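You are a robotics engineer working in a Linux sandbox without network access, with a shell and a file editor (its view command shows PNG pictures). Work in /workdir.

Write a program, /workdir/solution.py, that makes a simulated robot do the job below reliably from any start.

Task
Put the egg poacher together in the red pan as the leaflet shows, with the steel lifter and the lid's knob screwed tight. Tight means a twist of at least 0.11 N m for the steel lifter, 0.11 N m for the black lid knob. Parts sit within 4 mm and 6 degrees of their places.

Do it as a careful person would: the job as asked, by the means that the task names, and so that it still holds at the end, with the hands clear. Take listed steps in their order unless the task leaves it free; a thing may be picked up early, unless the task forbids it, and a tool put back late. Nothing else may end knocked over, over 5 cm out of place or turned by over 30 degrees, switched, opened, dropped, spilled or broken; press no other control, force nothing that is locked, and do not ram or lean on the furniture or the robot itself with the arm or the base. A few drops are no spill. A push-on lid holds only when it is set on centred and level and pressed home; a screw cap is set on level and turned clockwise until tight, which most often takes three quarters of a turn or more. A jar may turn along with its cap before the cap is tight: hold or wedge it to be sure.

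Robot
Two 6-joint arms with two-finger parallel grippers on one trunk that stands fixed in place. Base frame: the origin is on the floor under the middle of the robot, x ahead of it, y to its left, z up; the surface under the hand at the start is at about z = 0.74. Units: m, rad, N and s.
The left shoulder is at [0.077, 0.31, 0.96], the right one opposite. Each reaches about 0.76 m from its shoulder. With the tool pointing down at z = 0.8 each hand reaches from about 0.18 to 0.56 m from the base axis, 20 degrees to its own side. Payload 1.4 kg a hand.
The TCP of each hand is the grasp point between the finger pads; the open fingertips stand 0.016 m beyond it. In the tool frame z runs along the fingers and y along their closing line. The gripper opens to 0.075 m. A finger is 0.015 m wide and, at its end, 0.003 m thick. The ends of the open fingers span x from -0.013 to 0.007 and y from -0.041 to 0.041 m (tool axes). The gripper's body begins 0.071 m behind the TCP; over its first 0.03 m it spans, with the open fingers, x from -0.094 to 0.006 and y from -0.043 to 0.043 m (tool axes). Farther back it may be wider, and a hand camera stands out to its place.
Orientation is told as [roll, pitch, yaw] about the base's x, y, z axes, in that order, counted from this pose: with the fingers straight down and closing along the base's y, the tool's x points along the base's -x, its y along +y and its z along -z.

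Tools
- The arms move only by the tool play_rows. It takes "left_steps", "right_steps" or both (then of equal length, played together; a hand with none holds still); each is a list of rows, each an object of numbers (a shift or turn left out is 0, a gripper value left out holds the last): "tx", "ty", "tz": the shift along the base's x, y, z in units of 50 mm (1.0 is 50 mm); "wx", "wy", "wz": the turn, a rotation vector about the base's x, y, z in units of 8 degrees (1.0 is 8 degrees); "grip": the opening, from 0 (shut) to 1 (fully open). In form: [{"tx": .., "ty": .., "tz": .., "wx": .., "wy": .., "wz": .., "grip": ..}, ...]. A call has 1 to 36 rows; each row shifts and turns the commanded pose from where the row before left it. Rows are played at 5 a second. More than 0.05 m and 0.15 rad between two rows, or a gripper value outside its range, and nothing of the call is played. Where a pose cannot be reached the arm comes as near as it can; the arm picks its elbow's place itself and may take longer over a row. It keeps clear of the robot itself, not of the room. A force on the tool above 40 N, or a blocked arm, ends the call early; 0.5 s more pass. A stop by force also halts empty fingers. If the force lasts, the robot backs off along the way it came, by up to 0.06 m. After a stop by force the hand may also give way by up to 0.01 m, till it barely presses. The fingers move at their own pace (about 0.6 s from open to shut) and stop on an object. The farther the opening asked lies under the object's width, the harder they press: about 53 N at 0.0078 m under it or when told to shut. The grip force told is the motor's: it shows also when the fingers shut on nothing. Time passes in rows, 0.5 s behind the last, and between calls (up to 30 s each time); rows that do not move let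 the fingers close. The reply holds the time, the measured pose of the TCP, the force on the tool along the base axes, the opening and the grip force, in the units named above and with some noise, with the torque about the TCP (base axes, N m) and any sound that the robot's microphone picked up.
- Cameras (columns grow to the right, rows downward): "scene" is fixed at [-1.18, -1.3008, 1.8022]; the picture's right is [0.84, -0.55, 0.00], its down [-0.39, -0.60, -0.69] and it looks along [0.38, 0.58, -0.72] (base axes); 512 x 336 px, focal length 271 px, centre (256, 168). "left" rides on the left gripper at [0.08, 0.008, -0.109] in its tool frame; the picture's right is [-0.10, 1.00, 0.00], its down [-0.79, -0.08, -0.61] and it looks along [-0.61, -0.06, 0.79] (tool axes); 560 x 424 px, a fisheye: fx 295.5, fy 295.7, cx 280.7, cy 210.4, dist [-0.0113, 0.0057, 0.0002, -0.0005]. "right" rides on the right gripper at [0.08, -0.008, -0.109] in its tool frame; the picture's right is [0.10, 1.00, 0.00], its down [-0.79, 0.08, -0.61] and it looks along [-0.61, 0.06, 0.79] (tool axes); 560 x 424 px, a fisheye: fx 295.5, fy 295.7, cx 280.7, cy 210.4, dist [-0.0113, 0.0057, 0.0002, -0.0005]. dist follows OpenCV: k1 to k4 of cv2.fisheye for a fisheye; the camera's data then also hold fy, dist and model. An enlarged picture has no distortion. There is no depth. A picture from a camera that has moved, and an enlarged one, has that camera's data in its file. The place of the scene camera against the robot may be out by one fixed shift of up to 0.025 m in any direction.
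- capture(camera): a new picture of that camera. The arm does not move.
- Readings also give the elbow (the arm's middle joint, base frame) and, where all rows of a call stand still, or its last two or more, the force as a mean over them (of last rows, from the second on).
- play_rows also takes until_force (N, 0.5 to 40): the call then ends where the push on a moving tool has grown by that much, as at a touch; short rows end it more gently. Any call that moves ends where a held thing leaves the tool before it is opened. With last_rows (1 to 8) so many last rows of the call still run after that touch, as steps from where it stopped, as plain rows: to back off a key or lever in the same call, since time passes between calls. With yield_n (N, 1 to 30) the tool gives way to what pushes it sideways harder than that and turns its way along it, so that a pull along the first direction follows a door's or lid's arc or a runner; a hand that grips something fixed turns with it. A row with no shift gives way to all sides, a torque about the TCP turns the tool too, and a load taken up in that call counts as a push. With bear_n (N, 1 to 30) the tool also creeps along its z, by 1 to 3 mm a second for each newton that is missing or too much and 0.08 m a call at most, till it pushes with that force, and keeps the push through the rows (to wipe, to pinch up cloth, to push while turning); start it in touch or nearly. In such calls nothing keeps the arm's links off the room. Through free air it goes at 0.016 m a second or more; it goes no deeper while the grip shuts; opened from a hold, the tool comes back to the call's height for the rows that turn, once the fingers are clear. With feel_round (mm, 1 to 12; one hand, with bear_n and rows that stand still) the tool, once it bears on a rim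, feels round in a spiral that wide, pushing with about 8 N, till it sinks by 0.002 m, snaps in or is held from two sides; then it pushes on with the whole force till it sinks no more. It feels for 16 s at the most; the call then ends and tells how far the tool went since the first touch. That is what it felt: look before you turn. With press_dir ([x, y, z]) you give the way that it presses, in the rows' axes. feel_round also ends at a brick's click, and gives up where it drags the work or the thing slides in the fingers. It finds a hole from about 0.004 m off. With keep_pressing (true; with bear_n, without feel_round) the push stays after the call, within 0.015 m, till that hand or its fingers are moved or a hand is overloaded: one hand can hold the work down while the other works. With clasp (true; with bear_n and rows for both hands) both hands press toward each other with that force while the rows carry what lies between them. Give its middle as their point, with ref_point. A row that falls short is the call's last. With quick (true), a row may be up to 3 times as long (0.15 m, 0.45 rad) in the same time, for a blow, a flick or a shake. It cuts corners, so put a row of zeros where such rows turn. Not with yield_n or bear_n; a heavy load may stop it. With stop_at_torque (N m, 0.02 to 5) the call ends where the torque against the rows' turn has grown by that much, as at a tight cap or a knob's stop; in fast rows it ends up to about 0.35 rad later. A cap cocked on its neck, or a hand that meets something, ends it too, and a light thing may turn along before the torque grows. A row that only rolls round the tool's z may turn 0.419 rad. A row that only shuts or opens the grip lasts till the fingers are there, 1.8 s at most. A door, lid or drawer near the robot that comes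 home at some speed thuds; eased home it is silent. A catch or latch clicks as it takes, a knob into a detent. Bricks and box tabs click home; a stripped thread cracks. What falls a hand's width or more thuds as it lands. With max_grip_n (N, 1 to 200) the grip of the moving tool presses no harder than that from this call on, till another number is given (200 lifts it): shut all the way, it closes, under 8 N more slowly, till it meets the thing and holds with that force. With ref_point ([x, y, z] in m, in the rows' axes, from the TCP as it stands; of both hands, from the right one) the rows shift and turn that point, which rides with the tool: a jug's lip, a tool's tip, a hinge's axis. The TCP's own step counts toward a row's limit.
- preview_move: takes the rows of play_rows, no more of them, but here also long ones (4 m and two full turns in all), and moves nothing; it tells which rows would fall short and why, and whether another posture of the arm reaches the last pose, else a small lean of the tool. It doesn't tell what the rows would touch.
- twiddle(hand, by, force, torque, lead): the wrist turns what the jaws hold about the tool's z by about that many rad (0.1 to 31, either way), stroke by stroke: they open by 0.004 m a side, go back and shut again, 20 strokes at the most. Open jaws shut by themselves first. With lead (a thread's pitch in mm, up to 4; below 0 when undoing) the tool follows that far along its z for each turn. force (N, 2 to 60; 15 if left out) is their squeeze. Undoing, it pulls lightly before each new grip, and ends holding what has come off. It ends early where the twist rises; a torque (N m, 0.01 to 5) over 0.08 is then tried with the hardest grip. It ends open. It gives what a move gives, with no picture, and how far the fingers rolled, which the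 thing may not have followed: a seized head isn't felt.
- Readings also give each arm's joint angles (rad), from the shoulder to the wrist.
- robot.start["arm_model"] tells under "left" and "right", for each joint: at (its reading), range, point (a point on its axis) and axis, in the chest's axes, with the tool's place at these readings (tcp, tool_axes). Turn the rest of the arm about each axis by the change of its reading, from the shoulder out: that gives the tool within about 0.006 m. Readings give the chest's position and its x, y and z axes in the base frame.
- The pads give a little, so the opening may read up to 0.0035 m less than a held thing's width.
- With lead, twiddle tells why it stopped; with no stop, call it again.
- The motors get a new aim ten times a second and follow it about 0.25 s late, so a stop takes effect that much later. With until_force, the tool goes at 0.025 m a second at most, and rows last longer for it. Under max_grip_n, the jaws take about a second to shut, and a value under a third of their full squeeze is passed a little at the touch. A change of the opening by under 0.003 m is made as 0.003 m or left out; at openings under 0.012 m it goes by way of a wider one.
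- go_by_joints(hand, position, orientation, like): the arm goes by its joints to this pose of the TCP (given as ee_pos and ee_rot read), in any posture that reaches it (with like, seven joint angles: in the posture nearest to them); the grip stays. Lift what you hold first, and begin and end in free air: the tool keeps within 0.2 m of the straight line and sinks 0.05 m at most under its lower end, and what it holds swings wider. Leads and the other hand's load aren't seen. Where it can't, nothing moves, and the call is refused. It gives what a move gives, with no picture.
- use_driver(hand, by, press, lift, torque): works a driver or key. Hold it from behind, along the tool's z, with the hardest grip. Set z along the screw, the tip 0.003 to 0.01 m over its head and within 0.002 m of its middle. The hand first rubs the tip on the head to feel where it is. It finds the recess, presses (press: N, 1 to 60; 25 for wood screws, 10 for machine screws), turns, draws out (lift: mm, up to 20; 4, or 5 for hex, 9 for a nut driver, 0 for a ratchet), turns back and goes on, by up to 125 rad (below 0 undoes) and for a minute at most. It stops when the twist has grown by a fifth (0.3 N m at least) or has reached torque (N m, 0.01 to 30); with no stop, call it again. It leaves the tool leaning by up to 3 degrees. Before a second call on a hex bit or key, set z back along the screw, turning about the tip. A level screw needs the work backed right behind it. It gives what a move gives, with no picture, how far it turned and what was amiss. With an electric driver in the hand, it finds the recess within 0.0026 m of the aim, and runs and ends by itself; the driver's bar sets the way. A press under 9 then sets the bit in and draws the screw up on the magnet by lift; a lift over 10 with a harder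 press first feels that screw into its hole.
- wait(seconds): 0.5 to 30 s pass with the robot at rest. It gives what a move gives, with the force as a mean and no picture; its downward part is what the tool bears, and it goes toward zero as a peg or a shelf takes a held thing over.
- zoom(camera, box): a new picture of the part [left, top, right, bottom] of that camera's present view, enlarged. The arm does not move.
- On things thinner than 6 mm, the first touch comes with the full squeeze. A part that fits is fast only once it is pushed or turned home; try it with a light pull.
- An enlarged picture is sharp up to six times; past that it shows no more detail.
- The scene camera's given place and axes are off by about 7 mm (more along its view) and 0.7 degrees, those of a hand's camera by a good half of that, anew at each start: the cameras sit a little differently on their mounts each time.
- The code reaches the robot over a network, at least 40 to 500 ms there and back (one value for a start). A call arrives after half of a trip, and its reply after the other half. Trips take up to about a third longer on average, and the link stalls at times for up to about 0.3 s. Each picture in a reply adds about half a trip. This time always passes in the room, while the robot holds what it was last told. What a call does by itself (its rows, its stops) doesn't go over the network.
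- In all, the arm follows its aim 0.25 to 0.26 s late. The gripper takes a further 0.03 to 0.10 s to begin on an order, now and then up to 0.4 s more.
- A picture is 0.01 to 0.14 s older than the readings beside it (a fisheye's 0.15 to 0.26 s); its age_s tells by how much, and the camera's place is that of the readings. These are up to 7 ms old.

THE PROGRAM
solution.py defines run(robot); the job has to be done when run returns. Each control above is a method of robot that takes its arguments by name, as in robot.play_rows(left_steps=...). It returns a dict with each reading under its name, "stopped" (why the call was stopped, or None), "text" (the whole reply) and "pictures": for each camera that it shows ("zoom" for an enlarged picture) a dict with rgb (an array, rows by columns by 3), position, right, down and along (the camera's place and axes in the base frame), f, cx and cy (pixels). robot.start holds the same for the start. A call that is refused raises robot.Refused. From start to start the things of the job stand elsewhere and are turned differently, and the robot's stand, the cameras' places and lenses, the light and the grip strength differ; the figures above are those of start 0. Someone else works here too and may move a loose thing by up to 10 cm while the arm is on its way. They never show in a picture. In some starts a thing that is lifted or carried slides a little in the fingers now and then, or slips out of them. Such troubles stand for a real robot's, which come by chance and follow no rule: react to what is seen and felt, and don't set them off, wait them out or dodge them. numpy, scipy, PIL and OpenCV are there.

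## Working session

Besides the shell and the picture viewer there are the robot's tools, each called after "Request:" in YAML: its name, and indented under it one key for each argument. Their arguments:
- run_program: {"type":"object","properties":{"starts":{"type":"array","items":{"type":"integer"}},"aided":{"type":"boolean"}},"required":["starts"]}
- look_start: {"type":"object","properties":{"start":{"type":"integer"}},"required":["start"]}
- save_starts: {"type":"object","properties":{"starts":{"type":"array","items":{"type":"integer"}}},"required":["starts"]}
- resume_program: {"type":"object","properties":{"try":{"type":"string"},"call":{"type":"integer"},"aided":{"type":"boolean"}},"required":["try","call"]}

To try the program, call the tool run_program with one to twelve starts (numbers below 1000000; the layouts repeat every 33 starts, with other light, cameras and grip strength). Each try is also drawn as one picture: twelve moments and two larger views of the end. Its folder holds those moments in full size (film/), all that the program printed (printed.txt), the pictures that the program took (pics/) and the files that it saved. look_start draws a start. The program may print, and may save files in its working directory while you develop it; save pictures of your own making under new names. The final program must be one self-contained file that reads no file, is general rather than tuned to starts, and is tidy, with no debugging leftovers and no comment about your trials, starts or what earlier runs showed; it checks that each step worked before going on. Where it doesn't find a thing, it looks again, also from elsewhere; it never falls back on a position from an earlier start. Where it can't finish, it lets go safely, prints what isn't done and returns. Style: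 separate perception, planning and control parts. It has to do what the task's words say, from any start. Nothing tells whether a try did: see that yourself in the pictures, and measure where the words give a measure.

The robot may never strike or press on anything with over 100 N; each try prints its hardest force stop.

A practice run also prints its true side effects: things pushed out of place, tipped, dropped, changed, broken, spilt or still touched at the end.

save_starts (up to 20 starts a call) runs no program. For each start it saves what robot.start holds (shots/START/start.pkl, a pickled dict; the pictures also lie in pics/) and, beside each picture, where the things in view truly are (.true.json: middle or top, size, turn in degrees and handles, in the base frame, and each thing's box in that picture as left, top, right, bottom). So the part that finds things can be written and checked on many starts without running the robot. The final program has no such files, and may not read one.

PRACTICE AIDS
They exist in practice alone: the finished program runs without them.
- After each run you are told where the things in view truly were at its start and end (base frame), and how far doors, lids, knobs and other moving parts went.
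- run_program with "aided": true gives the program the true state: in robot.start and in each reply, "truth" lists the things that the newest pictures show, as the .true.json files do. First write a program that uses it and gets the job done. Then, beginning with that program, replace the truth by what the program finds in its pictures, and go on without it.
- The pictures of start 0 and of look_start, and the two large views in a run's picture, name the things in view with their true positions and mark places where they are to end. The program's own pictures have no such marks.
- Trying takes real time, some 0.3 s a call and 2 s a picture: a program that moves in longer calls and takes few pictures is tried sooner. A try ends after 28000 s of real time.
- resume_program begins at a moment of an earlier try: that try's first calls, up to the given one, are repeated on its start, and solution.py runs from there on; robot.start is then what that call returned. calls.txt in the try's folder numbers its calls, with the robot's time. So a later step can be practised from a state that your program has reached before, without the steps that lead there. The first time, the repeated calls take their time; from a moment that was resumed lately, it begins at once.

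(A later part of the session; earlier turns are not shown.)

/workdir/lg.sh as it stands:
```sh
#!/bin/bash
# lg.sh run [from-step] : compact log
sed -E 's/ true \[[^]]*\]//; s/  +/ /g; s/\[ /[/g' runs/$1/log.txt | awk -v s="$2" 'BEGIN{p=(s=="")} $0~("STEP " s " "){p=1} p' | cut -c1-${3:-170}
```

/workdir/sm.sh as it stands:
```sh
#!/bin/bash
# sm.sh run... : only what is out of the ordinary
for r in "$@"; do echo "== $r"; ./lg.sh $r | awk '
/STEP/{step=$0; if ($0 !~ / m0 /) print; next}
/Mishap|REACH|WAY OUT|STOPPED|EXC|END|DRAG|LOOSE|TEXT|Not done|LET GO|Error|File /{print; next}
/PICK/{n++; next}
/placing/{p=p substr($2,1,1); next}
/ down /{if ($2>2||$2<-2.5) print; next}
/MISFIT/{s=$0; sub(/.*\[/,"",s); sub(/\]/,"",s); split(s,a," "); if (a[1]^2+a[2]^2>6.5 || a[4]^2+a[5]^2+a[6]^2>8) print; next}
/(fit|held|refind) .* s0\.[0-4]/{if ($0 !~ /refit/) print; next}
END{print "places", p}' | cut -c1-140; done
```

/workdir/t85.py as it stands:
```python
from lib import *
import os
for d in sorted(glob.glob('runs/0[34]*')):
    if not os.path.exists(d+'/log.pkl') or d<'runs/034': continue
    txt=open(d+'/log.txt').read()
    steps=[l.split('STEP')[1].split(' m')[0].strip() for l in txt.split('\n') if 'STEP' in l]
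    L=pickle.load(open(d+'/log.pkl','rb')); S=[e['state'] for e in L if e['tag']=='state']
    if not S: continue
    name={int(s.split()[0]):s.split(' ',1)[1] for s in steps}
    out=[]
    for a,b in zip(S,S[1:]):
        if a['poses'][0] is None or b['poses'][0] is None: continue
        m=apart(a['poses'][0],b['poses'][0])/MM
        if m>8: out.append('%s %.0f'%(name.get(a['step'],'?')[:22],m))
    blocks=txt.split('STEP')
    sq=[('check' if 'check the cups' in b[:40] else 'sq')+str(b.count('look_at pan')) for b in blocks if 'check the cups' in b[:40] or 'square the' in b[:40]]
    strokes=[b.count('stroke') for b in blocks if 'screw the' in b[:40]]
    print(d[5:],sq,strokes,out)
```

Request:
run_program:
  starts: [164,165,166,167,168,169,170,171]

```text
start 164: the program ran to its end; ended at 1382 s after 939 calls; force stops 0; side effects: none; picture: runs/050_start164/film.png
truly, at the start (base frame, m): red poacher pan middle [0.534, 0.14, 0.774], turned -90.0 degrees; cup plate middle [0.504, 0.501, 0.767], turned -88.0 degrees; poaching cup middle [0.363, 0.325, 0.773], turned -115.0 degrees; poaching cup middle [0.345, 0.441, 0.773], turned -108.0 degrees; poaching cup middle [0.343, 0.069, 0.763], turned 163.0 degrees; poaching cup middle [0.324, -0.22, 0.769], turned -98.0 degrees; glass lid middle [0.535, -0.201, 0.773], turned -90.0 degrees; steel lifter middle [0.477, 0.303, 0.762], turned 172.0 degrees; black lid knob middle [0.31, -0.049, 0.757], turned 103.0 degrees; grey draining board middle [0.458, 0.451, 0.749], turned -88.0 degrees; cream draining board middle [0.489, -0.155, 0.745], turned -90.0 degrees
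truly, at the end (base frame, m): red poacher pan middle [0.533, 0.14, 0.774], turned -90.0 degrees; cup plate middle [0.532, 0.139, 0.788], turned -90.0 degrees; poaching cup middle [0.568, 0.175, 0.778], turned 44.0 degrees; poaching cup middle [0.496, 0.105, 0.778], turned -135.0 degrees; poaching cup middle [0.497, 0.176, 0.778], turned 134.0 degrees; poaching cup middle [0.567, 0.104, 0.778], turned -45.0 degrees; glass lid middle [0.532, 0.14, 0.824], turned -74.0 degrees; steel lifter middle [0.532, 0.139, 0.799], turned 60.0 degrees; black lid knob middle [0.532, 0.14, 0.848], turned 113.0 degrees; grey draining board middle [0.458, 0.451, 0.749], turned -88.0 degrees; cream draining board middle [0.489, -0.155, 0.745], turned -90.0 degrees

start 165: the program ran to its end; ended at 1633 s after 960 calls; force stops 0; side effects: none; picture: runs/050_start165/film.png
truly, at the start (base frame, m): red poacher pan middle [0.484, 0.09, 0.774], turned -90.0 degrees; cup plate middle [0.486, 0.445, 0.767], turned -88.0 degrees; poaching cup middle [0.33, 0.277, 0.773], turned 139.0 degrees; poaching cup middle [0.282, 0.173, 0.763], turned 163.0 degrees; poaching cup middle [0.267, -0.24, 0.767], turned 77.0 degrees; poaching cup middle [0.26, -0.07, 0.763], turned 46.0 degrees; glass lid middle [0.485, -0.251, 0.773], turned -90.0 degrees; steel lifter middle [0.433, 0.306, 0.762], turned 102.0 degrees; black lid knob middle [0.514, -0.095, 0.767], turned 45.0 degrees; cream draining board middle [0.439, -0.205, 0.745], turned -90.0 degrees; grey draining board middle [0.44, 0.395, 0.749], turned -88.0 degrees; leaflet middle [0.739, 0.111, 0.873], turned -95.0 degrees
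truly, at the end (base frame, m): red poacher pan middle [0.483, 0.09, 0.774], turned -90.0 degrees; cup plate middle [0.482, 0.09, 0.788], turned -91.0 degrees; poaching cup middle [0.447, 0.055, 0.778], turned -137.0 degrees; poaching cup middle [0.448, 0.125, 0.778], turned 134.0 degrees; poaching cup middle [0.518, 0.055, 0.778], turned -47.0 degrees; poaching cup middle [0.518, 0.125, 0.778], turned 47.0 degrees; glass lid middle [0.482, 0.091, 0.824], turned -57.0 degrees; steel lifter middle [0.482, 0.09, 0.799], turned 94.0 degrees; black lid knob middle [0.482, 0.091, 0.848], turned 47.0 degrees; grey draining board middle [0.44, 0.395, 0.749], turned -88.0 degrees; cream draining board middle [0.439, -0.205, 0.745], turned -90.0 degrees; napkin middle [0.626, -0.47, 0.763], its own corners [[0.633, -0.485, 0.741], [0.689, -0.551, 0.745], [0.702, -0.479, 0.771], [0.507, -0.383, 0.743]], 23% lying open

start 166: the program ran to its end; ended at 1877 s after 1136 calls; force stops 0; side effects: none; picture: runs/050_start166/film.png
truly, at the start (base frame, m): red poacher pan middle [0.534, 0.09, 0.774], turned -90.0 degrees; cup plate middle [0.515, 0.417, 0.767], turned -85.0 degrees; poaching cup middle [0.537, 0.263, 0.773], turned -88.0 degrees; poaching cup middle [0.36, 0.286, 0.773], turned 102.0 degrees; poaching cup middle [0.333, -0.074, 0.773], turned -5.0 degrees; poaching cup middle [0.479, -0.072, 0.773], turned 168.0 degrees; glass lid middle [0.537, -0.24, 0.773], turned -87.0 degrees; steel lifter middle [0.381, 0.087, 0.752], turned -75.0 degrees; black lid knob middle [0.605, -0.067, 0.767], turned 160.0 degrees; cream draining board middle [0.489, -0.196, 0.745], turned -87.0 degrees; grey draining board middle [0.471, 0.366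, 0.749], turned -85.0 degrees
truly, at the end (base frame, m): red poacher pan middle [0.535, 0.091, 0.774], turned -90.0 degrees; cup plate middle [0.535, 0.092, 0.788], turned -91.0 degrees; poaching cup middle [0.499, 0.058, 0.778], turned -136.0 degrees; poaching cup middle [0.5, 0.128, 0.778], turned 133.0 degrees; poaching cup middle [0.57, 0.057, 0.778], turned -46.0 degrees; poaching cup middle [0.57, 0.128, 0.778], turned 43.0 degrees; glass lid middle [0.534, 0.092, 0.824], turned -46.0 degrees; steel lifter middle [0.535, 0.092, 0.799], turned 44.0 degrees; black lid knob middle [0.534, 0.092, 0.848], turned 177.0 degrees; grey draining board middle [0.471, 0.366, 0.749], turned -85.0 degrees; cream draining board middle [0.489, -0.196, 0.745], turned -87.0 degrees

start 167: the program ran to its end; ended at 1625 s after 1070 calls; force stops 0; side effects: none; picture: runs/050_start167/film.png
truly, at the start (base frame, m): red poacher pan middle [0.515, 0.0, 0.774], turned -85.0 degrees; cup plate middle [0.51, 0.35, 0.767], turned -89.0 degrees; poaching cup middle [0.455, 0.163, 0.773], turned 112.0 degrees; poaching cup middle [0.329, 0.262, 0.773], turned -76.0 degrees; poaching cup middle [0.325, -0.086, 0.763], turned 86.0 degrees; poaching cup middle [0.389, -0.231, 0.773], turned -6.0 degrees; glass lid middle [0.535, -0.351, 0.773], turned -90.0 degrees; steel lifter middle [0.555, 0.235, 0.762], turned -12.0 degrees; black lid knob middle [0.573, -0.163, 0.767], turned 87.0 degrees; grey draining board middle [0.463, 0.302, 0.749], turned -89.0 degrees; cream draining board middle [0.489, -0.305, 0.745], turned -90.0 degrees
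truly, at the end (base frame, m): red poacher pan middle [0.52, -0.009, 0.774], turned -85.0 degrees; cup plate middle [0.519, -0.01, 0.788], turned -85.0 degrees; poaching cup middle [0.487, -0.048, 0.778], turned -130.0 degrees; poaching cup middle [0.558, -0.042, 0.778], turned -39.0 degrees; poaching cup middle [0.481, 0.023, 0.778], turned 139.0 degrees; poaching cup middle [0.551, 0.029, 0.778], turned 50.0 degrees; glass lid middle [0.519, -0.009, 0.824], turned -51.0 degrees; steel lifter middle [0.519, -0.01, 0.799], turned 154.0 degrees; black lid knob middle [0.519, -0.009, 0.848], turned 81.0 degrees; grey draining board middle [0.463, 0.302, 0.749], turned -89.0 degrees; cream draining board middle [0.489, -0.305, 0.745], turned -90.0 degrees

start 168: the program ran to its end; ended at 1681 s after 987 calls; force stops 0; side effects: none; picture: runs/050_start168/film.png
truly, at the start (base frame, m): red poacher pan middle [0.534, 0.04, 0.774], turned -90.0 degrees; cup plate middle [0.522, 0.37, 0.767], turned -91.0 degrees; poaching cup middle [0.367, 0.198, 0.773], turned -111.0 degrees; poaching cup middle [0.472, 0.227, 0.773], turned 18.0 degrees; poaching cup middle [0.479, -0.113, 0.773], turned 15.0 degrees; poaching cup middle [0.351, -0.201, 0.773], turned 104.0 degrees; glass lid middle [0.535, -0.301, 0.773], turned -90.0 degrees; steel lifter middle [0.355, -0.029, 0.752], turned 8.0 degrees; black lid knob middle [0.594, -0.143, 0.767], turned -90.0 degrees; cream draining board middle [0.489, -0.255, 0.745], turned -90.0 degrees; grey draining board middle [0.474, 0.322, 0.749], turned -91.0 degrees
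truly, at the end (base frame, m): red poacher pan middle [0.537, 0.039, 0.774], turned -89.0 degrees; cup plate middle [0.535, 0.039, 0.788], turned -90.0 degrees; poaching cup middle [0.5, 0.075, 0.778], turned 135.0 degrees; poaching cup middle [0.571, 0.005, 0.778], turned -44.0 degrees; poaching cup middle [0.571, 0.076, 0.778], turned 45.0 degrees; poaching cup middle [0.5, 0.003, 0.778], turned -134.0 degrees; glass lid middle [0.536, 0.04, 0.824], turned -74.0 degrees; steel lifter middle [0.535, 0.039, 0.799], turned 133.0 degrees; black lid knob middle [0.536, 0.04, 0.848], turned -87.0 degrees; grey draining board middle [0.474, 0.322, 0.749], turned -91.0 degrees; cream draining board middle [0.489, -0.255, 0.745], turned -90.0 degrees

start 169: the program ran to its end; ended at 1401 s after 887 calls; force stops 0; side effects: none; picture: runs/050_start169/film.png
truly, at the start (base frame, m): red poacher pan middle [0.473, 0.036, 0.774], turned -88.0 degrees; cup plate middle [0.483, 0.36, 0.767], turned -89.0 degrees; poaching cup middle [0.337, 0.297, 0.773], turned -29.0 degrees; poaching cup middle [0.273, 0.047, 0.763], turned 134.0 degrees; poaching cup middle [0.371, -0.139, 0.773], turned 91.0 degrees; poaching cup middle [0.276, -0.093, 0.767], turned 111.0 degrees; glass lid middle [0.49, -0.289, 0.773], turned -90.0 degrees; steel lifter middle [0.495, 0.17, 0.762], turned 93.0 degrees; black lid knob middle [0.459, -0.114, 0.767], turned 162.0 degrees; cream draining board middle [0.443, -0.243, 0.745], turned -90.0 degrees; grey draining board middle [0.436, 0.311, 0.749], turned -89.0 degrees
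truly, at the end (base frame, m): red poacher pan middle [0.473, 0.035, 0.774], turned -88.0 degrees; cup plate middle [0.473, 0.037, 0.788], turned -87.0 degrees; poaching cup middle [0.509, 0.003, 0.778], turned -43.0 degrees; poaching cup middle [0.437, 0.071, 0.778], turned 138.0 degrees; poaching cup middle [0.507, 0.074, 0.778], turned 47.0 degrees; poaching cup middle [0.439, 0.001, 0.778], turned -133.0 degrees; glass lid middle [0.475, 0.036, 0.824], turned -58.0 degrees; steel lifter middle [0.473, 0.037, 0.799], turned -162.0 degrees; black lid knob middle [0.475, 0.036, 0.848], turned 143.0 degrees; grey draining board middle [0.436, 0.311, 0.749], turned -89.0 degrees; cream draining board middle [0.443, -0.243, 0.745], turned -90.0 degrees; napkin middle [0.626, -0.52, 0.763], its own corners [[0.633, -0.535, 0.741], [0.689, -0.601, 0.745], [0.702, -0.529, 0.771], [0.507, -0.433, 0.743]], 23% lying open

start 170: the program ran to its end; ended at 1554 s after 876 calls; force stops 0; side effects: none; picture: runs/050_start170/film.png
truly, at the start (base frame, m): red poacher pan middle [0.527, 0.094, 0.774], turned -88.0 degrees; cup plate middle [0.521, 0.453, 0.767], turned -90.0 degrees; poaching cup middle [0.349, 0.266, 0.773], turned 145.0 degrees; poaching cup middle [0.476, 0.275, 0.773], turned 168.0 degrees; poaching cup middle [0.628, -0.19, 0.769], turned -41.0 degrees; poaching cup middle [0.329, 0.007, 0.763], turned 5.0 degrees; glass lid middle [0.378, -0.271, 0.773], turned -105.0 degrees; steel lifter middle [0.34, 0.091, 0.752], turned -70.0 degrees; black lid knob middle [0.394, -0.098, 0.767], turned -90.0 degrees; cream draining board middle [0.464, -0.184, 0.745], turned -94.0 degrees
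truly, at the end (base frame, m): red poacher pan middle [0.528, 0.093, 0.774], turned -88.0 degrees; cup plate middle [0.527, 0.094, 0.788], turned -88.0 degrees; poaching cup middle [0.492, 0.057, 0.778], turned -135.0 degrees; poaching cup middle [0.491, 0.129, 0.778], turned 135.0 degrees; poaching cup middle [0.563, 0.06, 0.778], turned -42.0 degrees; poaching cup middle [0.562, 0.131, 0.778], turned 46.0 degrees; glass lid middle [0.528, 0.093, 0.824], turned -121.0 degrees; steel lifter middle [0.527, 0.094, 0.799], turned 81.0 degrees; black lid knob middle [0.528, 0.093, 0.848], turned -89.0 degrees; grey draining board middle [0.473, 0.405, 0.749], turned -90.0 degrees; cream draining board middle [0.464, -0.184, 0.745], turned -94.0 degrees

start 171: the program ran to its end; ended at 1807 s after 1170 calls; force stops 0; side effects: none; picture: runs/050_start171/film.png
truly, at the start (base frame, m): red poacher pan middle [0.475, 0.157, 0.774], turned -93.0 degrees; cup plate middle [0.459, 0.48, 0.767], turned -88.0 degrees; poaching cup middle [0.266, 0.241, 0.763], turned -164.0 degrees; poaching cup middle [0.273, 0.368, 0.773], turned 21.0 degrees; poaching cup middle [0.324, -0.014, 0.773], turned -128.0 degrees; poaching cup middle [0.295, -0.191, 0.773], turned 65.0 degrees; glass lid middle [0.517, -0.201, 0.773], turned -94.0 degrees; steel lifter middle [0.472, 0.367, 0.762], turned -172.0 degrees; grey draining board middle [0.413, 0.43, 0.749], turned -88.0 degrees; cream draining board middle [0.439, -0.155, 0.745], turned -90.0 degrees; leaflet middle [0.74, 0.145, 0.873], turned -93.0 degrees
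truly, at the end (base frame, m): red poacher pan middle [0.477, 0.182, 0.774], turned -93.0 degrees; cup plate middle [0.477, 0.18, 0.788], turned -93.0 degrees; poaching cup middle [0.443, 0.217, 0.778], turned 131.0 degrees; poaching cup middle [0.514, 0.213, 0.778], turned 42.0 degrees; poaching cup middle [0.439, 0.147, 0.778], turned -139.0 degrees; poaching cup middle [0.51, 0.143, 0.778], turned -47.0 degrees; glass lid middle [0.478, 0.182, 0.824], turned -56.0 degrees; steel lifter middle [0.477, 0.18, 0.799], turned 73.0 degrees; black lid knob middle [0.478, 0.182, 0.848], turned 172.0 degrees; grey draining board middle [0.413, 0.43, 0.749], turned -88.0 degrees; cream draining board middle [0.439, -0.155, 0.745], turned -90.0 degrees; napkin middle [0.626, -0.42, 0.763], its own corners [[0.633, -0.435, 0.741], [0.689, -0.501, 0.745], [0.702, -0.429, 0.771], [0.507, -0.333, 0.743]], 23% lying open
```

```bash
cd /workdir && ./sm.sh 050_start16{4,5,6,7,8,9} 050_start17{0,1}; python3 t85.py | tail -8; grep -c "poacher is put together" runs/050*/log.txt
```

```text
== 050_start164
 #79 held cup s0.70 LOOSE 0.52 moved [-2.5 0.7 -2.5 1.2 3.7 4.5] y166.3 t4.0 
[939 1382s] END cpu 158 mem 426
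places gsggggsgggg
== 050_start165
 #109 held cup s0.71 LOOSE 0.63 moved [-0.9 -0.4 -2. 0. -0.1 0.4] y45.5 t0.3 
 MISFIT cup [-0.7 1.7 1.5 -0.1 -0.2 2.9]
 down -2.9 [0.4 0.3 -2.4 -0.2 0. 0. ] F [-1.2 -0.7 -0.3]
 down -2.8 [-0.7 0.2 -2.5 0.2 0.1 0.2] F [-0.7 -0.3 0.2]
[960 1633s] END cpu 166 mem 424
places gsggggsggggg
== 050_start166
[123 219s] STOPPED stopped in row 6 (right hand): the held thing left the tool; the commanded pose is now the measured one
Mishap: stopped in row 6 (right hand): the held thing left the tool; the commanded pose is now the measured one.
[123 219s] STEP 3 set the steel lifter on its stud m1 cpu 84 mem 426
[248 441s] STOPPED stopped in row 7 (right hand): the held thing left the tool; the commanded pose is now the measured one
Mishap: stopped in row 7 (right hand): the held thing left the tool; the commanded pose is now the measured one.
[248 441s] STEP 4 set the steel lifter on its stud m2 cpu 140 mem 426
[1136 1877s] END cpu 277 mem 448
places gsssggggsggsg
== 050_start167
 #73 fit cup plate s0.78 LOOSE 0.44 moved [3.4 0.9 0.7 0. -0.9 -8.6] y-3.1 t0.9 
 #110 refind cup s0.00 [0.398, -0.22, 0.773] y-4 t1 
Mishap: the cup isn't where it was seen.
[589 924s] STEP 8 put a cup in m1 cpu 150 mem 421
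[1070 1625s] END cpu 193 mem 437
places gssggggsggg
== 050_start168
 #37 fit steel lifter s0.66 LOOSE 0.54 moved [-1. -0.9 9.8 -0.9 6.2 0.1] y-162.6 t80.4 
 #75 refind cup s0.00 [0.478, 0.229, 0.773] y18 t1 
Mishap: the cup isn't where it was seen.
[447 796s] STEP 6 put a cup in m1 cpu 123 mem 398
 REACH True elbow 0.67 short 0.0
 REACH True elbow 0.67 short 0.0
[987 1680s] END cpu 214 mem 465
places gsggggggg
== 050_start169
[887 1401s] END cpu 153 mem 420
places gsgggggggg
== 050_start170
[876 1554s] END cpu 163 mem 421
places gsggggsggg
== 050_start171
[180 275s] STOPPED stopped in row 6 (left hand): the held thing left the tool; the commanded pose is now the measured one
Mishap: stopped in row 6 (left hand): the held thing left the tool; the commanded pose is now the measured one.
[180 275s] STEP 3 set the steel lifter on its stud m1 cpu 89 mem 440
 DRAGGED [2.6 -1.2 0.1 -0.4 -0.7 -0.3] F [0.5 -0.2 0.2]
[1170 1807s] END cpu 253 mem 460
places gsgggggsggssg
044_start150 ['sq2', 'check1'] [17, 9] []
044_start151 ['sq1', 'check1'] [17, 9] []
044_start152 ['sq1', 'check1'] [19, 11] []
044_start153 ['sq2', 'check1'] [25, 15] []
044_start154 ['sq2', 'check1'] [17, 9] []
044_start155 ['sq2', 'check1'] [17, 10] []
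047_start163 [] [] []
049_start163 [] [] []
runs/050_start164/log.txt:1
runs/050_start165/log.txt:1
runs/050_start166/log.txt:1
runs/050_start167/log.txt:1
runs/050_start168/log.txt:1
runs/050_start169/log.txt:1
runs/050_start170/log.txt:1
runs/050_start171/log.txt:1
```

```bash
cd /workdir && diff -u <(cat src_old11/*.py) <(cat src/*.py) | grep -E '^[+-]' ; sed -i "s#runs/0\[34\]\*#runs/05*#" t85.py && python3 t85.py; cat src/*.py > solution.py && python3 -c "import runpy; runpy.run_path('solution.py')" && awk 'length>120' solution.py | wc -l; python3 -m pyflakes solution.py 2>&1 | head; grep -nE "open\(|pickle|truth|import os|print\(" solution.py; md5sum solution.py
```

```text
--- /dev/fd/63	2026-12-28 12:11:40.046482759 +0000
+++ /dev/fd/62	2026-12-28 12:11:40.046482759 +0000
+def way_out(planner, side, grip, tool):
+    """The steps that take a part that is held at a tool pose from under the pan's rim or handle, if it lies there."""
+    world, thing = planner.world, planner.thing
+    if overhung(thing, world.pan.pose) and not world.on_pan(thing):
+        others = Relief(world.heights(thing, *world.assembly))
+        ways = circle(heading(thing.centre - world.pan.centre) + np.array([0, 30, -30, 60, -60]) * DEG)
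+        for step in np.concatenate(np.multiply.outer(np.arange(10, 81, 10) * MM, ways)):
+            slides = shift(np.linspace(0, step, 5) + 2 * MM * Z)
+            if others.clearance(slides @ thing.pose, thing.shape.sparse, 0).min() > -2 * MM \
+                    and np.isfinite(planner.rater.rate(side, grip, slides @ tool, GRAZE)).all() \
+                    and not overhung(thing, shift(-step) @ world.pan.pose):
+                return [2 * MM * Z, step]
+    return []
+
+
+LEAST_ELBOW = 0.55  # the arm is stretched no farther for fine work
-        self.follow(np.r_[[self.q], self.model.nearest_joints(line[1:], 0.55)], pace, **options)
+        self.follow(np.r_[[self.q], self.model.nearest_joints(line[1:], LEAST_ELBOW)], pace, **options)
+
+    def reaches(self, pose):
+        """Whether gliding to a pose gets the tool there, or all but."""
+        nearest = self.model.tool(self.model.nearest_joints(pose, LEAST_ELBOW))
+        return length(place_of(nearest) - place_of(pose)) < 2 * MM
-        hand.glide(backed_off(thing.pose @ grasp, 20 * MM if thing.shape in SCREWS else HOVER), rest=2)
+        tool = thing.pose @ grasp
+        for step in way_out(planner, side, grip, tool):
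+            tool = shift(step) @ tool
+            hand.glide(tool, pace=0.004, rest=2)
+        hand.glide(backed_off(tool, 20 * MM if thing.shape in SCREWS else HOVER), rest=2)
-        """Carries the load over the best place for it; returns that and the tool pose there.
+        """Carries the load close over the best place for it; returns that and the tool pose there.
-        If the load has slid in the fingers on the way, the plan is made anew.
+        If the load slides in the fingers so far that the plan no longer serves, the plan is made anew.
-            if length(change[:3]) < 15 * MM and length(change[3:]) < 7 * DEG:
-                return place, tool
+            if length(change[:3]) < 15 * MM and length(change[3:]) < 7 * DEG and hand.reaches(tool):
+                if place.base:
+                    hand.approach([raised(tool, place.hover)], within=0.35 * MM)
+                    tool = self.aim(place, tool)
+                if hand.reaches(tool):
+                    return place, tool
-            if place.base:
-                hand.approach([raised(tool, place.hover)], within=0.35 * MM)
-                tool = self.aim(place, tool)
+            self.aim(place, tool)  # the base may have moved, and the load may have swung
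-        for _ in range(5):
+        for attempt in range(5):
-            if abs(skew) < (2.5 if self.squared else 1.5) * DEG:
+            if abs(skew) < (1.2 + 0.3 * (attempt + self.mishaps)) * DEG:
050_start164 ['sq2', 'check1'] [18, 10] []
050_start165 ['sq2', 'check2'] [17, 9] []
050_start166 ['sq1', 'check1'] [18, 10] []
050_start167 ['sq2', 'check2'] [21, 12] ['screw the steel lifter 9']
050_start168 ['sq2', 'check1'] [21, 12] []
050_start169 ['sq1', 'check1'] [17, 10] []
050_start170 ['sq1', 'check1'] [18, 11] []
050_start171 ['sq2', 'check1'] [17, 9] ['set the knob on its st 26']
0
python3.13: No module named pyflakes
2487:                print(f"Mishap: {mishap}.")
2499:        print(f"Not done: {'; '.join(left)}." if left else "The egg poacher is put together.")
433124ad14ba25f46d0a8fc15b66ce5a  solution.py
```

Request:
run_program:
  starts: [172,173,174,175,176,177,178,179]

```text
start 172: the program ran to its end; ended at 1477 s after 1029 calls; force stops 0; side effects: none; picture: runs/051_start172/film.png
truly, at the start (base frame, m): red poacher pan middle [0.534, 0.14, 0.774], turned -90.0 degrees; cup plate middle [0.521, 0.503, 0.767], turned -96.0 degrees; poaching cup middle [0.347, 0.13, 0.763], turned -108.0 degrees; poaching cup middle [0.528, 0.311, 0.773], turned -77.0 degrees; poaching cup middle [0.319, -0.039, 0.768], turned 77.0 degrees; poaching cup middle [0.316, -0.211, 0.767], turned 165.0 degrees; glass lid middle [0.535, -0.201, 0.773], turned -90.0 degrees; steel lifter middle [0.315, 0.347, 0.762], turned 156.0 degrees; black lid knob middle [0.358, 0.041, 0.757], turned 176.0 degrees; cream draining board middle [0.489, -0.155, 0.745], turned -90.0 degrees; grey draining board middle [0.468, 0.461, 0.749],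 turned -96.0 degrees
truly, at the end (base frame, m): red poacher pan middle [0.536, 0.137, 0.774], turned -90.0 degrees; cup plate middle [0.535, 0.138, 0.788], turned -91.0 degrees; poaching cup middle [0.5, 0.175, 0.778], turned 134.0 degrees; poaching cup middle [0.498, 0.103, 0.778], turned -136.0 degrees; poaching cup middle [0.569, 0.102, 0.778], turned -45.0 degrees; poaching cup middle [0.571, 0.173, 0.778], turned 44.0 degrees; glass lid middle [0.535, 0.138, 0.824], turned -67.0 degrees; steel lifter middle [0.535, 0.138, 0.799], turned -140.0 degrees; black lid knob middle [0.535, 0.138, 0.848], turned -177.0 degrees; grey draining board middle [0.468, 0.461, 0.749], turned -96.0 degrees; cream draining board middle [0.489, -0.155, 0.745], turned -90.0 degrees
The egg poacher is put together.

start 173: the program ran to its end; ended at 1625 s after 969 calls; force stops 0; side effects: none; picture: runs/051_start173/film.png
truly, at the start (base frame, m): red poacher pan middle [0.484, 0.09, 0.774], turned -90.0 degrees; cup plate middle [0.473, 0.453, 0.767], turned -91.0 degrees; poaching cup middle [0.303, 0.293, 0.773], turned -3.0 degrees; poaching cup middle [0.251, 0.399, 0.767], turned 86.0 degrees; poaching cup middle [0.27, 0.025, 0.763], turned 35.0 degrees; poaching cup middle [0.272, -0.106, 0.768], turned -74.0 degrees; glass lid middle [0.485, -0.251, 0.773], turned -90.0 degrees; steel lifter middle [0.427, 0.214, 0.752], turned 84.0 degrees; black lid knob middle [0.569, -0.099, 0.767], turned -152.0 degrees; cream draining board middle [0.439, -0.205, 0.745], turned -90.0 degrees; grey draining board middle [0.424, 0.406, 0.749], turned -91.0 degrees
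truly, at the end (base frame, m): red poacher pan middle [0.485, 0.09, 0.774], turned -90.0 degrees; cup plate middle [0.484, 0.09, 0.788], turned -91.0 degrees; poaching cup middle [0.52, 0.125, 0.778], turned 44.0 degrees; poaching cup middle [0.449, 0.126, 0.778], turned 133.0 degrees; poaching cup middle [0.448, 0.055, 0.778], turned -136.0 degrees; poaching cup middle [0.519, 0.055, 0.778], turned -45.0 degrees; glass lid middle [0.484, 0.09, 0.824], turned -63.0 degrees; steel lifter middle [0.484, 0.09, 0.799], turned 177.0 degrees; black lid knob middle [0.484, 0.09, 0.848], turned -146.0 degrees; grey draining board middle [0.424, 0.406, 0.749], turned -91.0 degrees; cream draining board middle [0.439, -0.205, 0.745], turned -90.0 degrees; napkin middle [0.626, -0.47, 0.763], its own corners [[0.633, -0.485, 0.741], [0.689, -0.551, 0.745], [0.702, -0.479, 0.771], [0.507, -0.383, 0.743]], 23% lying open
Mishap: the fingers missed the lid knob.
The egg poacher is put together.

start 174: the program ran to its end; ended at 1824 s after 1029 calls; force stops 0; side effects: none; picture: runs/051_start174/film.png
truly, at the start (base frame, m): red poacher pan middle [0.434, 0.04, 0.774], turned -90.0 degrees; cup plate middle [0.43, 0.394, 0.767], turned -89.0 degrees; poaching cup middle [0.24, -0.035, 0.763], turned -25.0 degrees; poaching cup middle [0.22, 0.277, 0.769], turned 149.0 degrees; poaching cup middle [0.21, -0.14, 0.763], turned -99.0 degrees; poaching cup middle [0.281, -0.24, 0.773], turned 0.0 degrees; glass lid middle [0.435, -0.301, 0.773], turned -90.0 degrees; steel lifter middle [0.501, 0.178, 0.751], turned -14.0 degrees; black lid knob middle [0.46, -0.151, 0.767], turned 167.0 degrees; cream draining board middle [0.389, -0.255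, 0.745], turned -90.0 degrees; grey draining board middle [0.383, 0.345, 0.749], turned -89.0 degrees; napkin middle [0.576, -0.52, 0.763], its own corners [[0.583, -0.535, 0.741], [0.639, -0.601, 0.745], [0.652, -0.529, 0.771], [0.457, -0.433, 0.743]], 23% lying open
truly, at the end (base frame, m): red poacher pan middle [0.436, 0.038, 0.774], turned -90.0 degrees; cup plate middle [0.437, 0.037, 0.788], turned -90.0 degrees; poaching cup middle [0.403, 0.001, 0.778], turned -136.0 degrees; poaching cup middle [0.472, 0.073, 0.778], turned 45.0 degrees; poaching cup middle [0.473, 0.002, 0.778], turned -45.0 degrees; poaching cup middle [0.401, 0.072, 0.778], turned 137.0 degrees; glass lid middle [0.438, 0.037, 0.824], turned -40.0 degrees; steel lifter middle [0.437, 0.037, 0.799], turned 124.0 degrees; black lid knob middle [0.438, 0.037, 0.848], turned -167.0 degrees; grey draining board middle [0.383, 0.345, 0.749], turned -89.0 degrees; cream draining board middle [0.389, -0.255, 0.745], turned -90.0 degrees; napkin middle [0.576, -0.52, 0.763], its own corners [[0.583, -0.535, 0.741], [0.639, -0.601, 0.745], [0.652, -0.529, 0.771], [0.457, -0.433, 0.743]], 23% lying open
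Mishap: the fingers missed the cup.
The egg poacher is put together.

start 175: the program ran to its end; ended at 1836 s after 1213 calls; force stops 0; side effects: none; picture: runs/051_start175/film.png
truly, at the start (base frame, m): red poacher pan middle [0.534, 0.14, 0.774], turned -90.0 degrees; cup plate middle [0.53, 0.484, 0.767], turned -93.0 degrees; poaching cup middle [0.41, 0.308, 0.773], turned -36.0 degrees; poaching cup middle [0.303, 0.327, 0.768], turned -168.0 degrees; poaching cup middle [0.325, 0.029, 0.763], turned -38.0 degrees; poaching cup middle [0.481, -0.017, 0.773], turned 62.0 degrees; glass lid middle [0.535, -0.183, 0.773], turned -91.0 degrees; steel lifter middle [0.514, 0.35, 0.762], turned -133.0 degrees; black lid knob middle [0.562, 0.004, 0.767], turned 173.0 degrees; cream draining board middle [0.49, -0.136, 0.745], turned -91.0 degrees; grey draining board middle [0.48, 0.439, 0.749], turned -93.0 degrees
truly, at the end (base frame, m): red poacher pan middle [0.534, 0.142, 0.774], turned -90.0 degrees; cup plate middle [0.533, 0.142, 0.788], turned -89.0 degrees; poaching cup middle [0.568, 0.179, 0.778], turned 46.0 degrees; poaching cup middle [0.498, 0.178, 0.778], turned 134.0 degrees; poaching cup middle [0.57, 0.107, 0.778], turned -42.0 degrees; poaching cup middle [0.499, 0.106, 0.778], turned -132.0 degrees; glass lid middle [0.534, 0.143, 0.824], turned -77.0 degrees; steel lifter middle [0.533, 0.142, 0.799], turned 97.0 degrees; black lid knob middle [0.534, 0.143, 0.848], turned 157.0 degrees; grey draining board middle [0.48, 0.439, 0.749], turned -93.0 degrees; cream draining board middle [0.49, -0.136, 0.745], turned -91.0 degrees
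Mishap: stopped in row 9 (left hand): the held thing left the tool; the commanded pose is now the measured one.
Mishap: the cup isn't where it was seen.
Mishap: something is in the way of the lid knob.
The egg poacher is put together.

start 176: the program ran to its end; ended at 1514 s after 983 calls; force stops 0; side effects: none; picture: runs/051_start176/film.png
truly, at the start (base frame, m): red poacher pan middle [0.534, 0.14, 0.774], turned -90.0 degrees; cup plate middle [0.51, 0.503, 0.767], turned -90.0 degrees; poaching cup middle [0.398, 0.325, 0.773], turned 135.0 degrees; poaching cup middle [0.339, 0.191, 0.763], turned 154.0 degrees; poaching cup middle [0.317, 0.073, 0.763], turned 143.0 degrees; poaching cup middle [0.351, -0.074, 0.773], turned 104.0 degrees; glass lid middle [0.642, -0.185, 0.773], turned 3.0 degrees; steel lifter middle [0.525, 0.356, 0.762], turned -147.0 degrees; black lid knob middle [0.454, -0.212, 0.767], turned -172.0 degrees; cream draining board middle [0.494, -0.157, 0.745], turned -90.0 degrees; grey draining board middle [0.462, 0.455, 0.749], turned -90.0 degrees
truly, at the end (base frame, m): red poacher pan middle [0.535, 0.14, 0.774], turned -90.0 degrees; cup plate middle [0.533, 0.14, 0.788], turned -90.0 degrees; poaching cup middle [0.568, 0.176, 0.778], turned 44.0 degrees; poaching cup middle [0.498, 0.104, 0.778], turned -136.0 degrees; poaching cup middle [0.498, 0.176, 0.778], turned 134.0 degrees; poaching cup middle [0.568, 0.104, 0.778], turned -44.0 degrees; glass lid middle [0.535, 0.141, 0.824], turned 30.0 degrees; steel lifter middle [0.533, 0.14, 0.799], turned -179.0 degrees; black lid knob middle [0.535, 0.141, 0.848], turned -137.0 degrees; grey draining board middle [0.462, 0.455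, 0.749], turned -90.0 degrees
Mishap: the steel lifter isn't where it was expected.
The egg poacher is put together.

start 177: the program ran to its end; ended at 1390 s after 886 calls; force stops 0; side effects: none; picture: runs/051_start177/film.png
truly, at the start (base frame, m): red poacher pan middle [0.534, 0.04, 0.774], turned -90.0 degrees; cup plate middle [0.531, 0.384, 0.767], turned -91.0 degrees; poaching cup middle [0.366, 0.222, 0.773], turned -91.0 degrees; poaching cup middle [0.339, 0.045, 0.763], turned 45.0 degrees; poaching cup middle [0.558, -0.115, 0.773], turned 111.0 degrees; poaching cup middle [0.377, -0.329, 0.773], turned 87.0 degrees; glass lid middle [0.535, -0.301, 0.773], turned -90.0 degrees; steel lifter middle [0.493, 0.218, 0.762], turned -93.0 degrees; black lid knob middle [0.317, -0.122, 0.757], turned -4.0 degrees; cream draining board middle [0.489, -0.255, 0.745], turned -90.0 degrees; grey draining board middle [0.482, 0.336, 0.749], turned -91.0 degrees
truly, at the end (base frame, m): red poacher pan middle [0.536, 0.038, 0.774], turned -90.0 degrees; cup plate middle [0.535, 0.039, 0.788], turned -90.0 degrees; poaching cup middle [0.571, 0.003, 0.778], turned -44.0 degrees; poaching cup middle [0.5, 0.075, 0.778], turned 134.0 degrees; poaching cup middle [0.57, 0.074, 0.778], turned 44.0 degrees; poaching cup middle [0.499, 0.004, 0.778], turned -136.0 degrees; glass lid middle [0.535, 0.04, 0.824], turned -51.0 degrees; steel lifter middle [0.535, 0.039, 0.799], turned 121.0 degrees; black lid knob middle [0.535, 0.04, 0.848], turned 18.0 degrees; grey draining board middle [0.482, 0.336, 0.749], turned -91.0 degrees; cream draining board middle [0.489, -0.255, 0.745], turned -90.0 degrees
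The egg poacher is put together.

start 178: the program ran to its end; ended at 1837 s after 1219 calls; force stops 0; side effects: none; picture: runs/051_start178/film.png
truly, at the start (base frame, m): red poacher pan middle [0.584, 0.14, 0.774], turned -90.0 degrees; cup plate middle [0.587, 0.48, 0.767], turned -91.0 degrees; poaching cup middle [0.474, 0.328, 0.773], turned -136.0 degrees; poaching cup middle [0.363, 0.361, 0.767], turned 107.0 degrees; poaching cup middle [0.383, 0.086, 0.763], turned 92.0 degrees; poaching cup middle [0.41, -0.085, 0.773], turned -82.0 degrees; glass lid middle [0.491, -0.249, 0.773], turned 94.0 degrees; steel lifter middle [0.46, 0.5, 0.762], turned 25.0 degrees; black lid knob middle [0.58, -0.012, 0.767], turned -53.0 degrees; cream draining board middle [0.533, -0.153, 0.745], turned -89.0 degrees; grey draining board middle [0.539, 0.432, 0.749], turned -91.0 degrees
truly, at the end (base frame, m): red poacher pan middle [0.589, 0.137, 0.774], turned -90.0 degrees; cup plate middle [0.589, 0.138, 0.788], turned -90.0 degrees; poaching cup middle [0.553, 0.174, 0.778], turned 135.0 degrees; poaching cup middle [0.624, 0.103, 0.778], turned -45.0 degrees; poaching cup middle [0.554, 0.102, 0.778], turned -135.0 degrees; poaching cup middle [0.625, 0.174, 0.778], turned 44.0 degrees; glass lid middle [0.588, 0.138, 0.824], turned 120.0 degrees; steel lifter middle [0.589, 0.138, 0.799], turned -158.0 degrees; black lid knob middle [0.588, 0.138, 0.848], turned -57.0 degrees; grey draining board middle [0.539, 0.432, 0.749], turned -91.0 degrees
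Mishap: the leaflet or a board isn't clearly seen.
Mishap: the leaflet or a board isn't clearly seen.
The egg poacher is put together.

start 179: the program ran to its end; ended at 1668 s after 1131 calls; force stops 0; side effects: none; picture: runs/051_start179/film.png
truly, at the start (base frame, m): red poacher pan middle [0.484, 0.19, 0.774], turned -90.0 degrees; cup plate middle [0.462, 0.554, 0.767], turned -82.0 degrees; poaching cup middle [0.368, 0.358, 0.773], turned -136.0 degrees; poaching cup middle [0.316, 0.47, 0.773], turned 8.0 degrees; poaching cup middle [0.359, 0.006, 0.773], turned -40.0 degrees; poaching cup middle [0.254, -0.122, 0.768], turned -55.0 degrees; glass lid middle [0.577, -0.153, 0.772], turned -2.0 degrees; steel lifter middle [0.483, 0.441, 0.762], turned 87.0 degrees; black lid knob middle [0.458, 0.067, 0.757], turned 0.0 degrees; cream draining board middle [0.422, -0.107, 0.745], turned -92.0 degrees; grey draining board middle [0.421, 0.5, 0.749], turned -82.0 degrees
truly, at the end (base frame, m): red poacher pan middle [0.484, 0.192, 0.774], turned -90.0 degrees; cup plate middle [0.485, 0.193, 0.788], turned -90.0 degrees; poaching cup middle [0.449, 0.227, 0.778], turned 134.0 degrees; poaching cup middle [0.521, 0.228, 0.778], turned 46.0 degrees; poaching cup middle [0.52, 0.157, 0.778], turned -43.0 degrees; poaching cup middle [0.45, 0.157, 0.778], turned -135.0 degrees; glass lid middle [0.484, 0.192, 0.824], turned 36.0 degrees; steel lifter middle [0.485, 0.193, 0.799], turned 144.0 degrees; black lid knob middle [0.484, 0.192, 0.848], turned -10.0 degrees; grey draining board middle [0.421, 0.5, 0.749], turned -82.0 degrees; napkin middle [0.627, -0.37, 0.763], its own corners [[0.633, -0.385, 0.741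], [0.69, -0.451, 0.745], [0.702, -0.379, 0.771], [0.507, -0.283, 0.743]], 23% lying open
Mishap: stopped in row 7 (left hand): the held thing left the tool; the commanded pose is now the measured one.
The egg poacher is put together.
```

```bash
cd /workdir; md5sum solution.py; cat src/*.py | md5sum; wc -l solution.py; ls -d 0* */ 2>/dev/null | tail -30; cat endchk.py
```

```text
433124ad14ba25f46d0a8fc15b66ce5a  solution.py
433124ad14ba25f46d0a8fc15b66ce5a  -
2499 solution.py
__pycache__/
e/
pics/
runs/
shots/
src/
src_old/
src_old10/
src_old11/
src_old2/
src_old3/
src_old4/
src_old5/
src_old6/
src_old7/
src_old8/
src_old9/
start0/
v/
import re,sys,numpy as np
def parse(line):
    return [(m[1].strip(),np.array(eval(m[2])),float(m[3])) for m in re.finditer(r'([a-z ]+) middle (\[[^\]]*\]), turned (-?[\d.]+)',line)]
w=lambda a,p:(a+p/2)%p-p/2
for line in sys.stdin:
    if not line.strip(): continue
    tag,line=line.split(':',1); T=parse(line); g=lambda n:[t for t in T if n in t[0]]
    pan,pl=g('pan')[0],g('plate')[0]; out=[tag,'plate %.1fmm %.0fdeg'%(1e3*np.linalg.norm((pl[1]-pan[1])[:2]),w(pl[2]-pan[2],90))]
    for ref,nm in((pan,'pan'),(pl,'plate')):
        e=[]
        for c in g('poaching cup'):
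            d=w(c[2]-ref[2]-45,90); a=np.radians(c[2]-d)
            e.append((1e3*np.linalg.norm((c[1]-ref[1])[:2]-.0501*np.array([np.cos(a),np.sin(a)])),abs(d)))
        out.append('cups/%s %.1fmm %.0fdeg'%(nm,*np.max(e,0)))
    out+=['%s %.1f'%(n,1e3*np.linalg.norm((g(n)[0][1]-pan[1])[:2])) for n in('glass lid','lifter','knob')]
    print(' | '.join(out))
```

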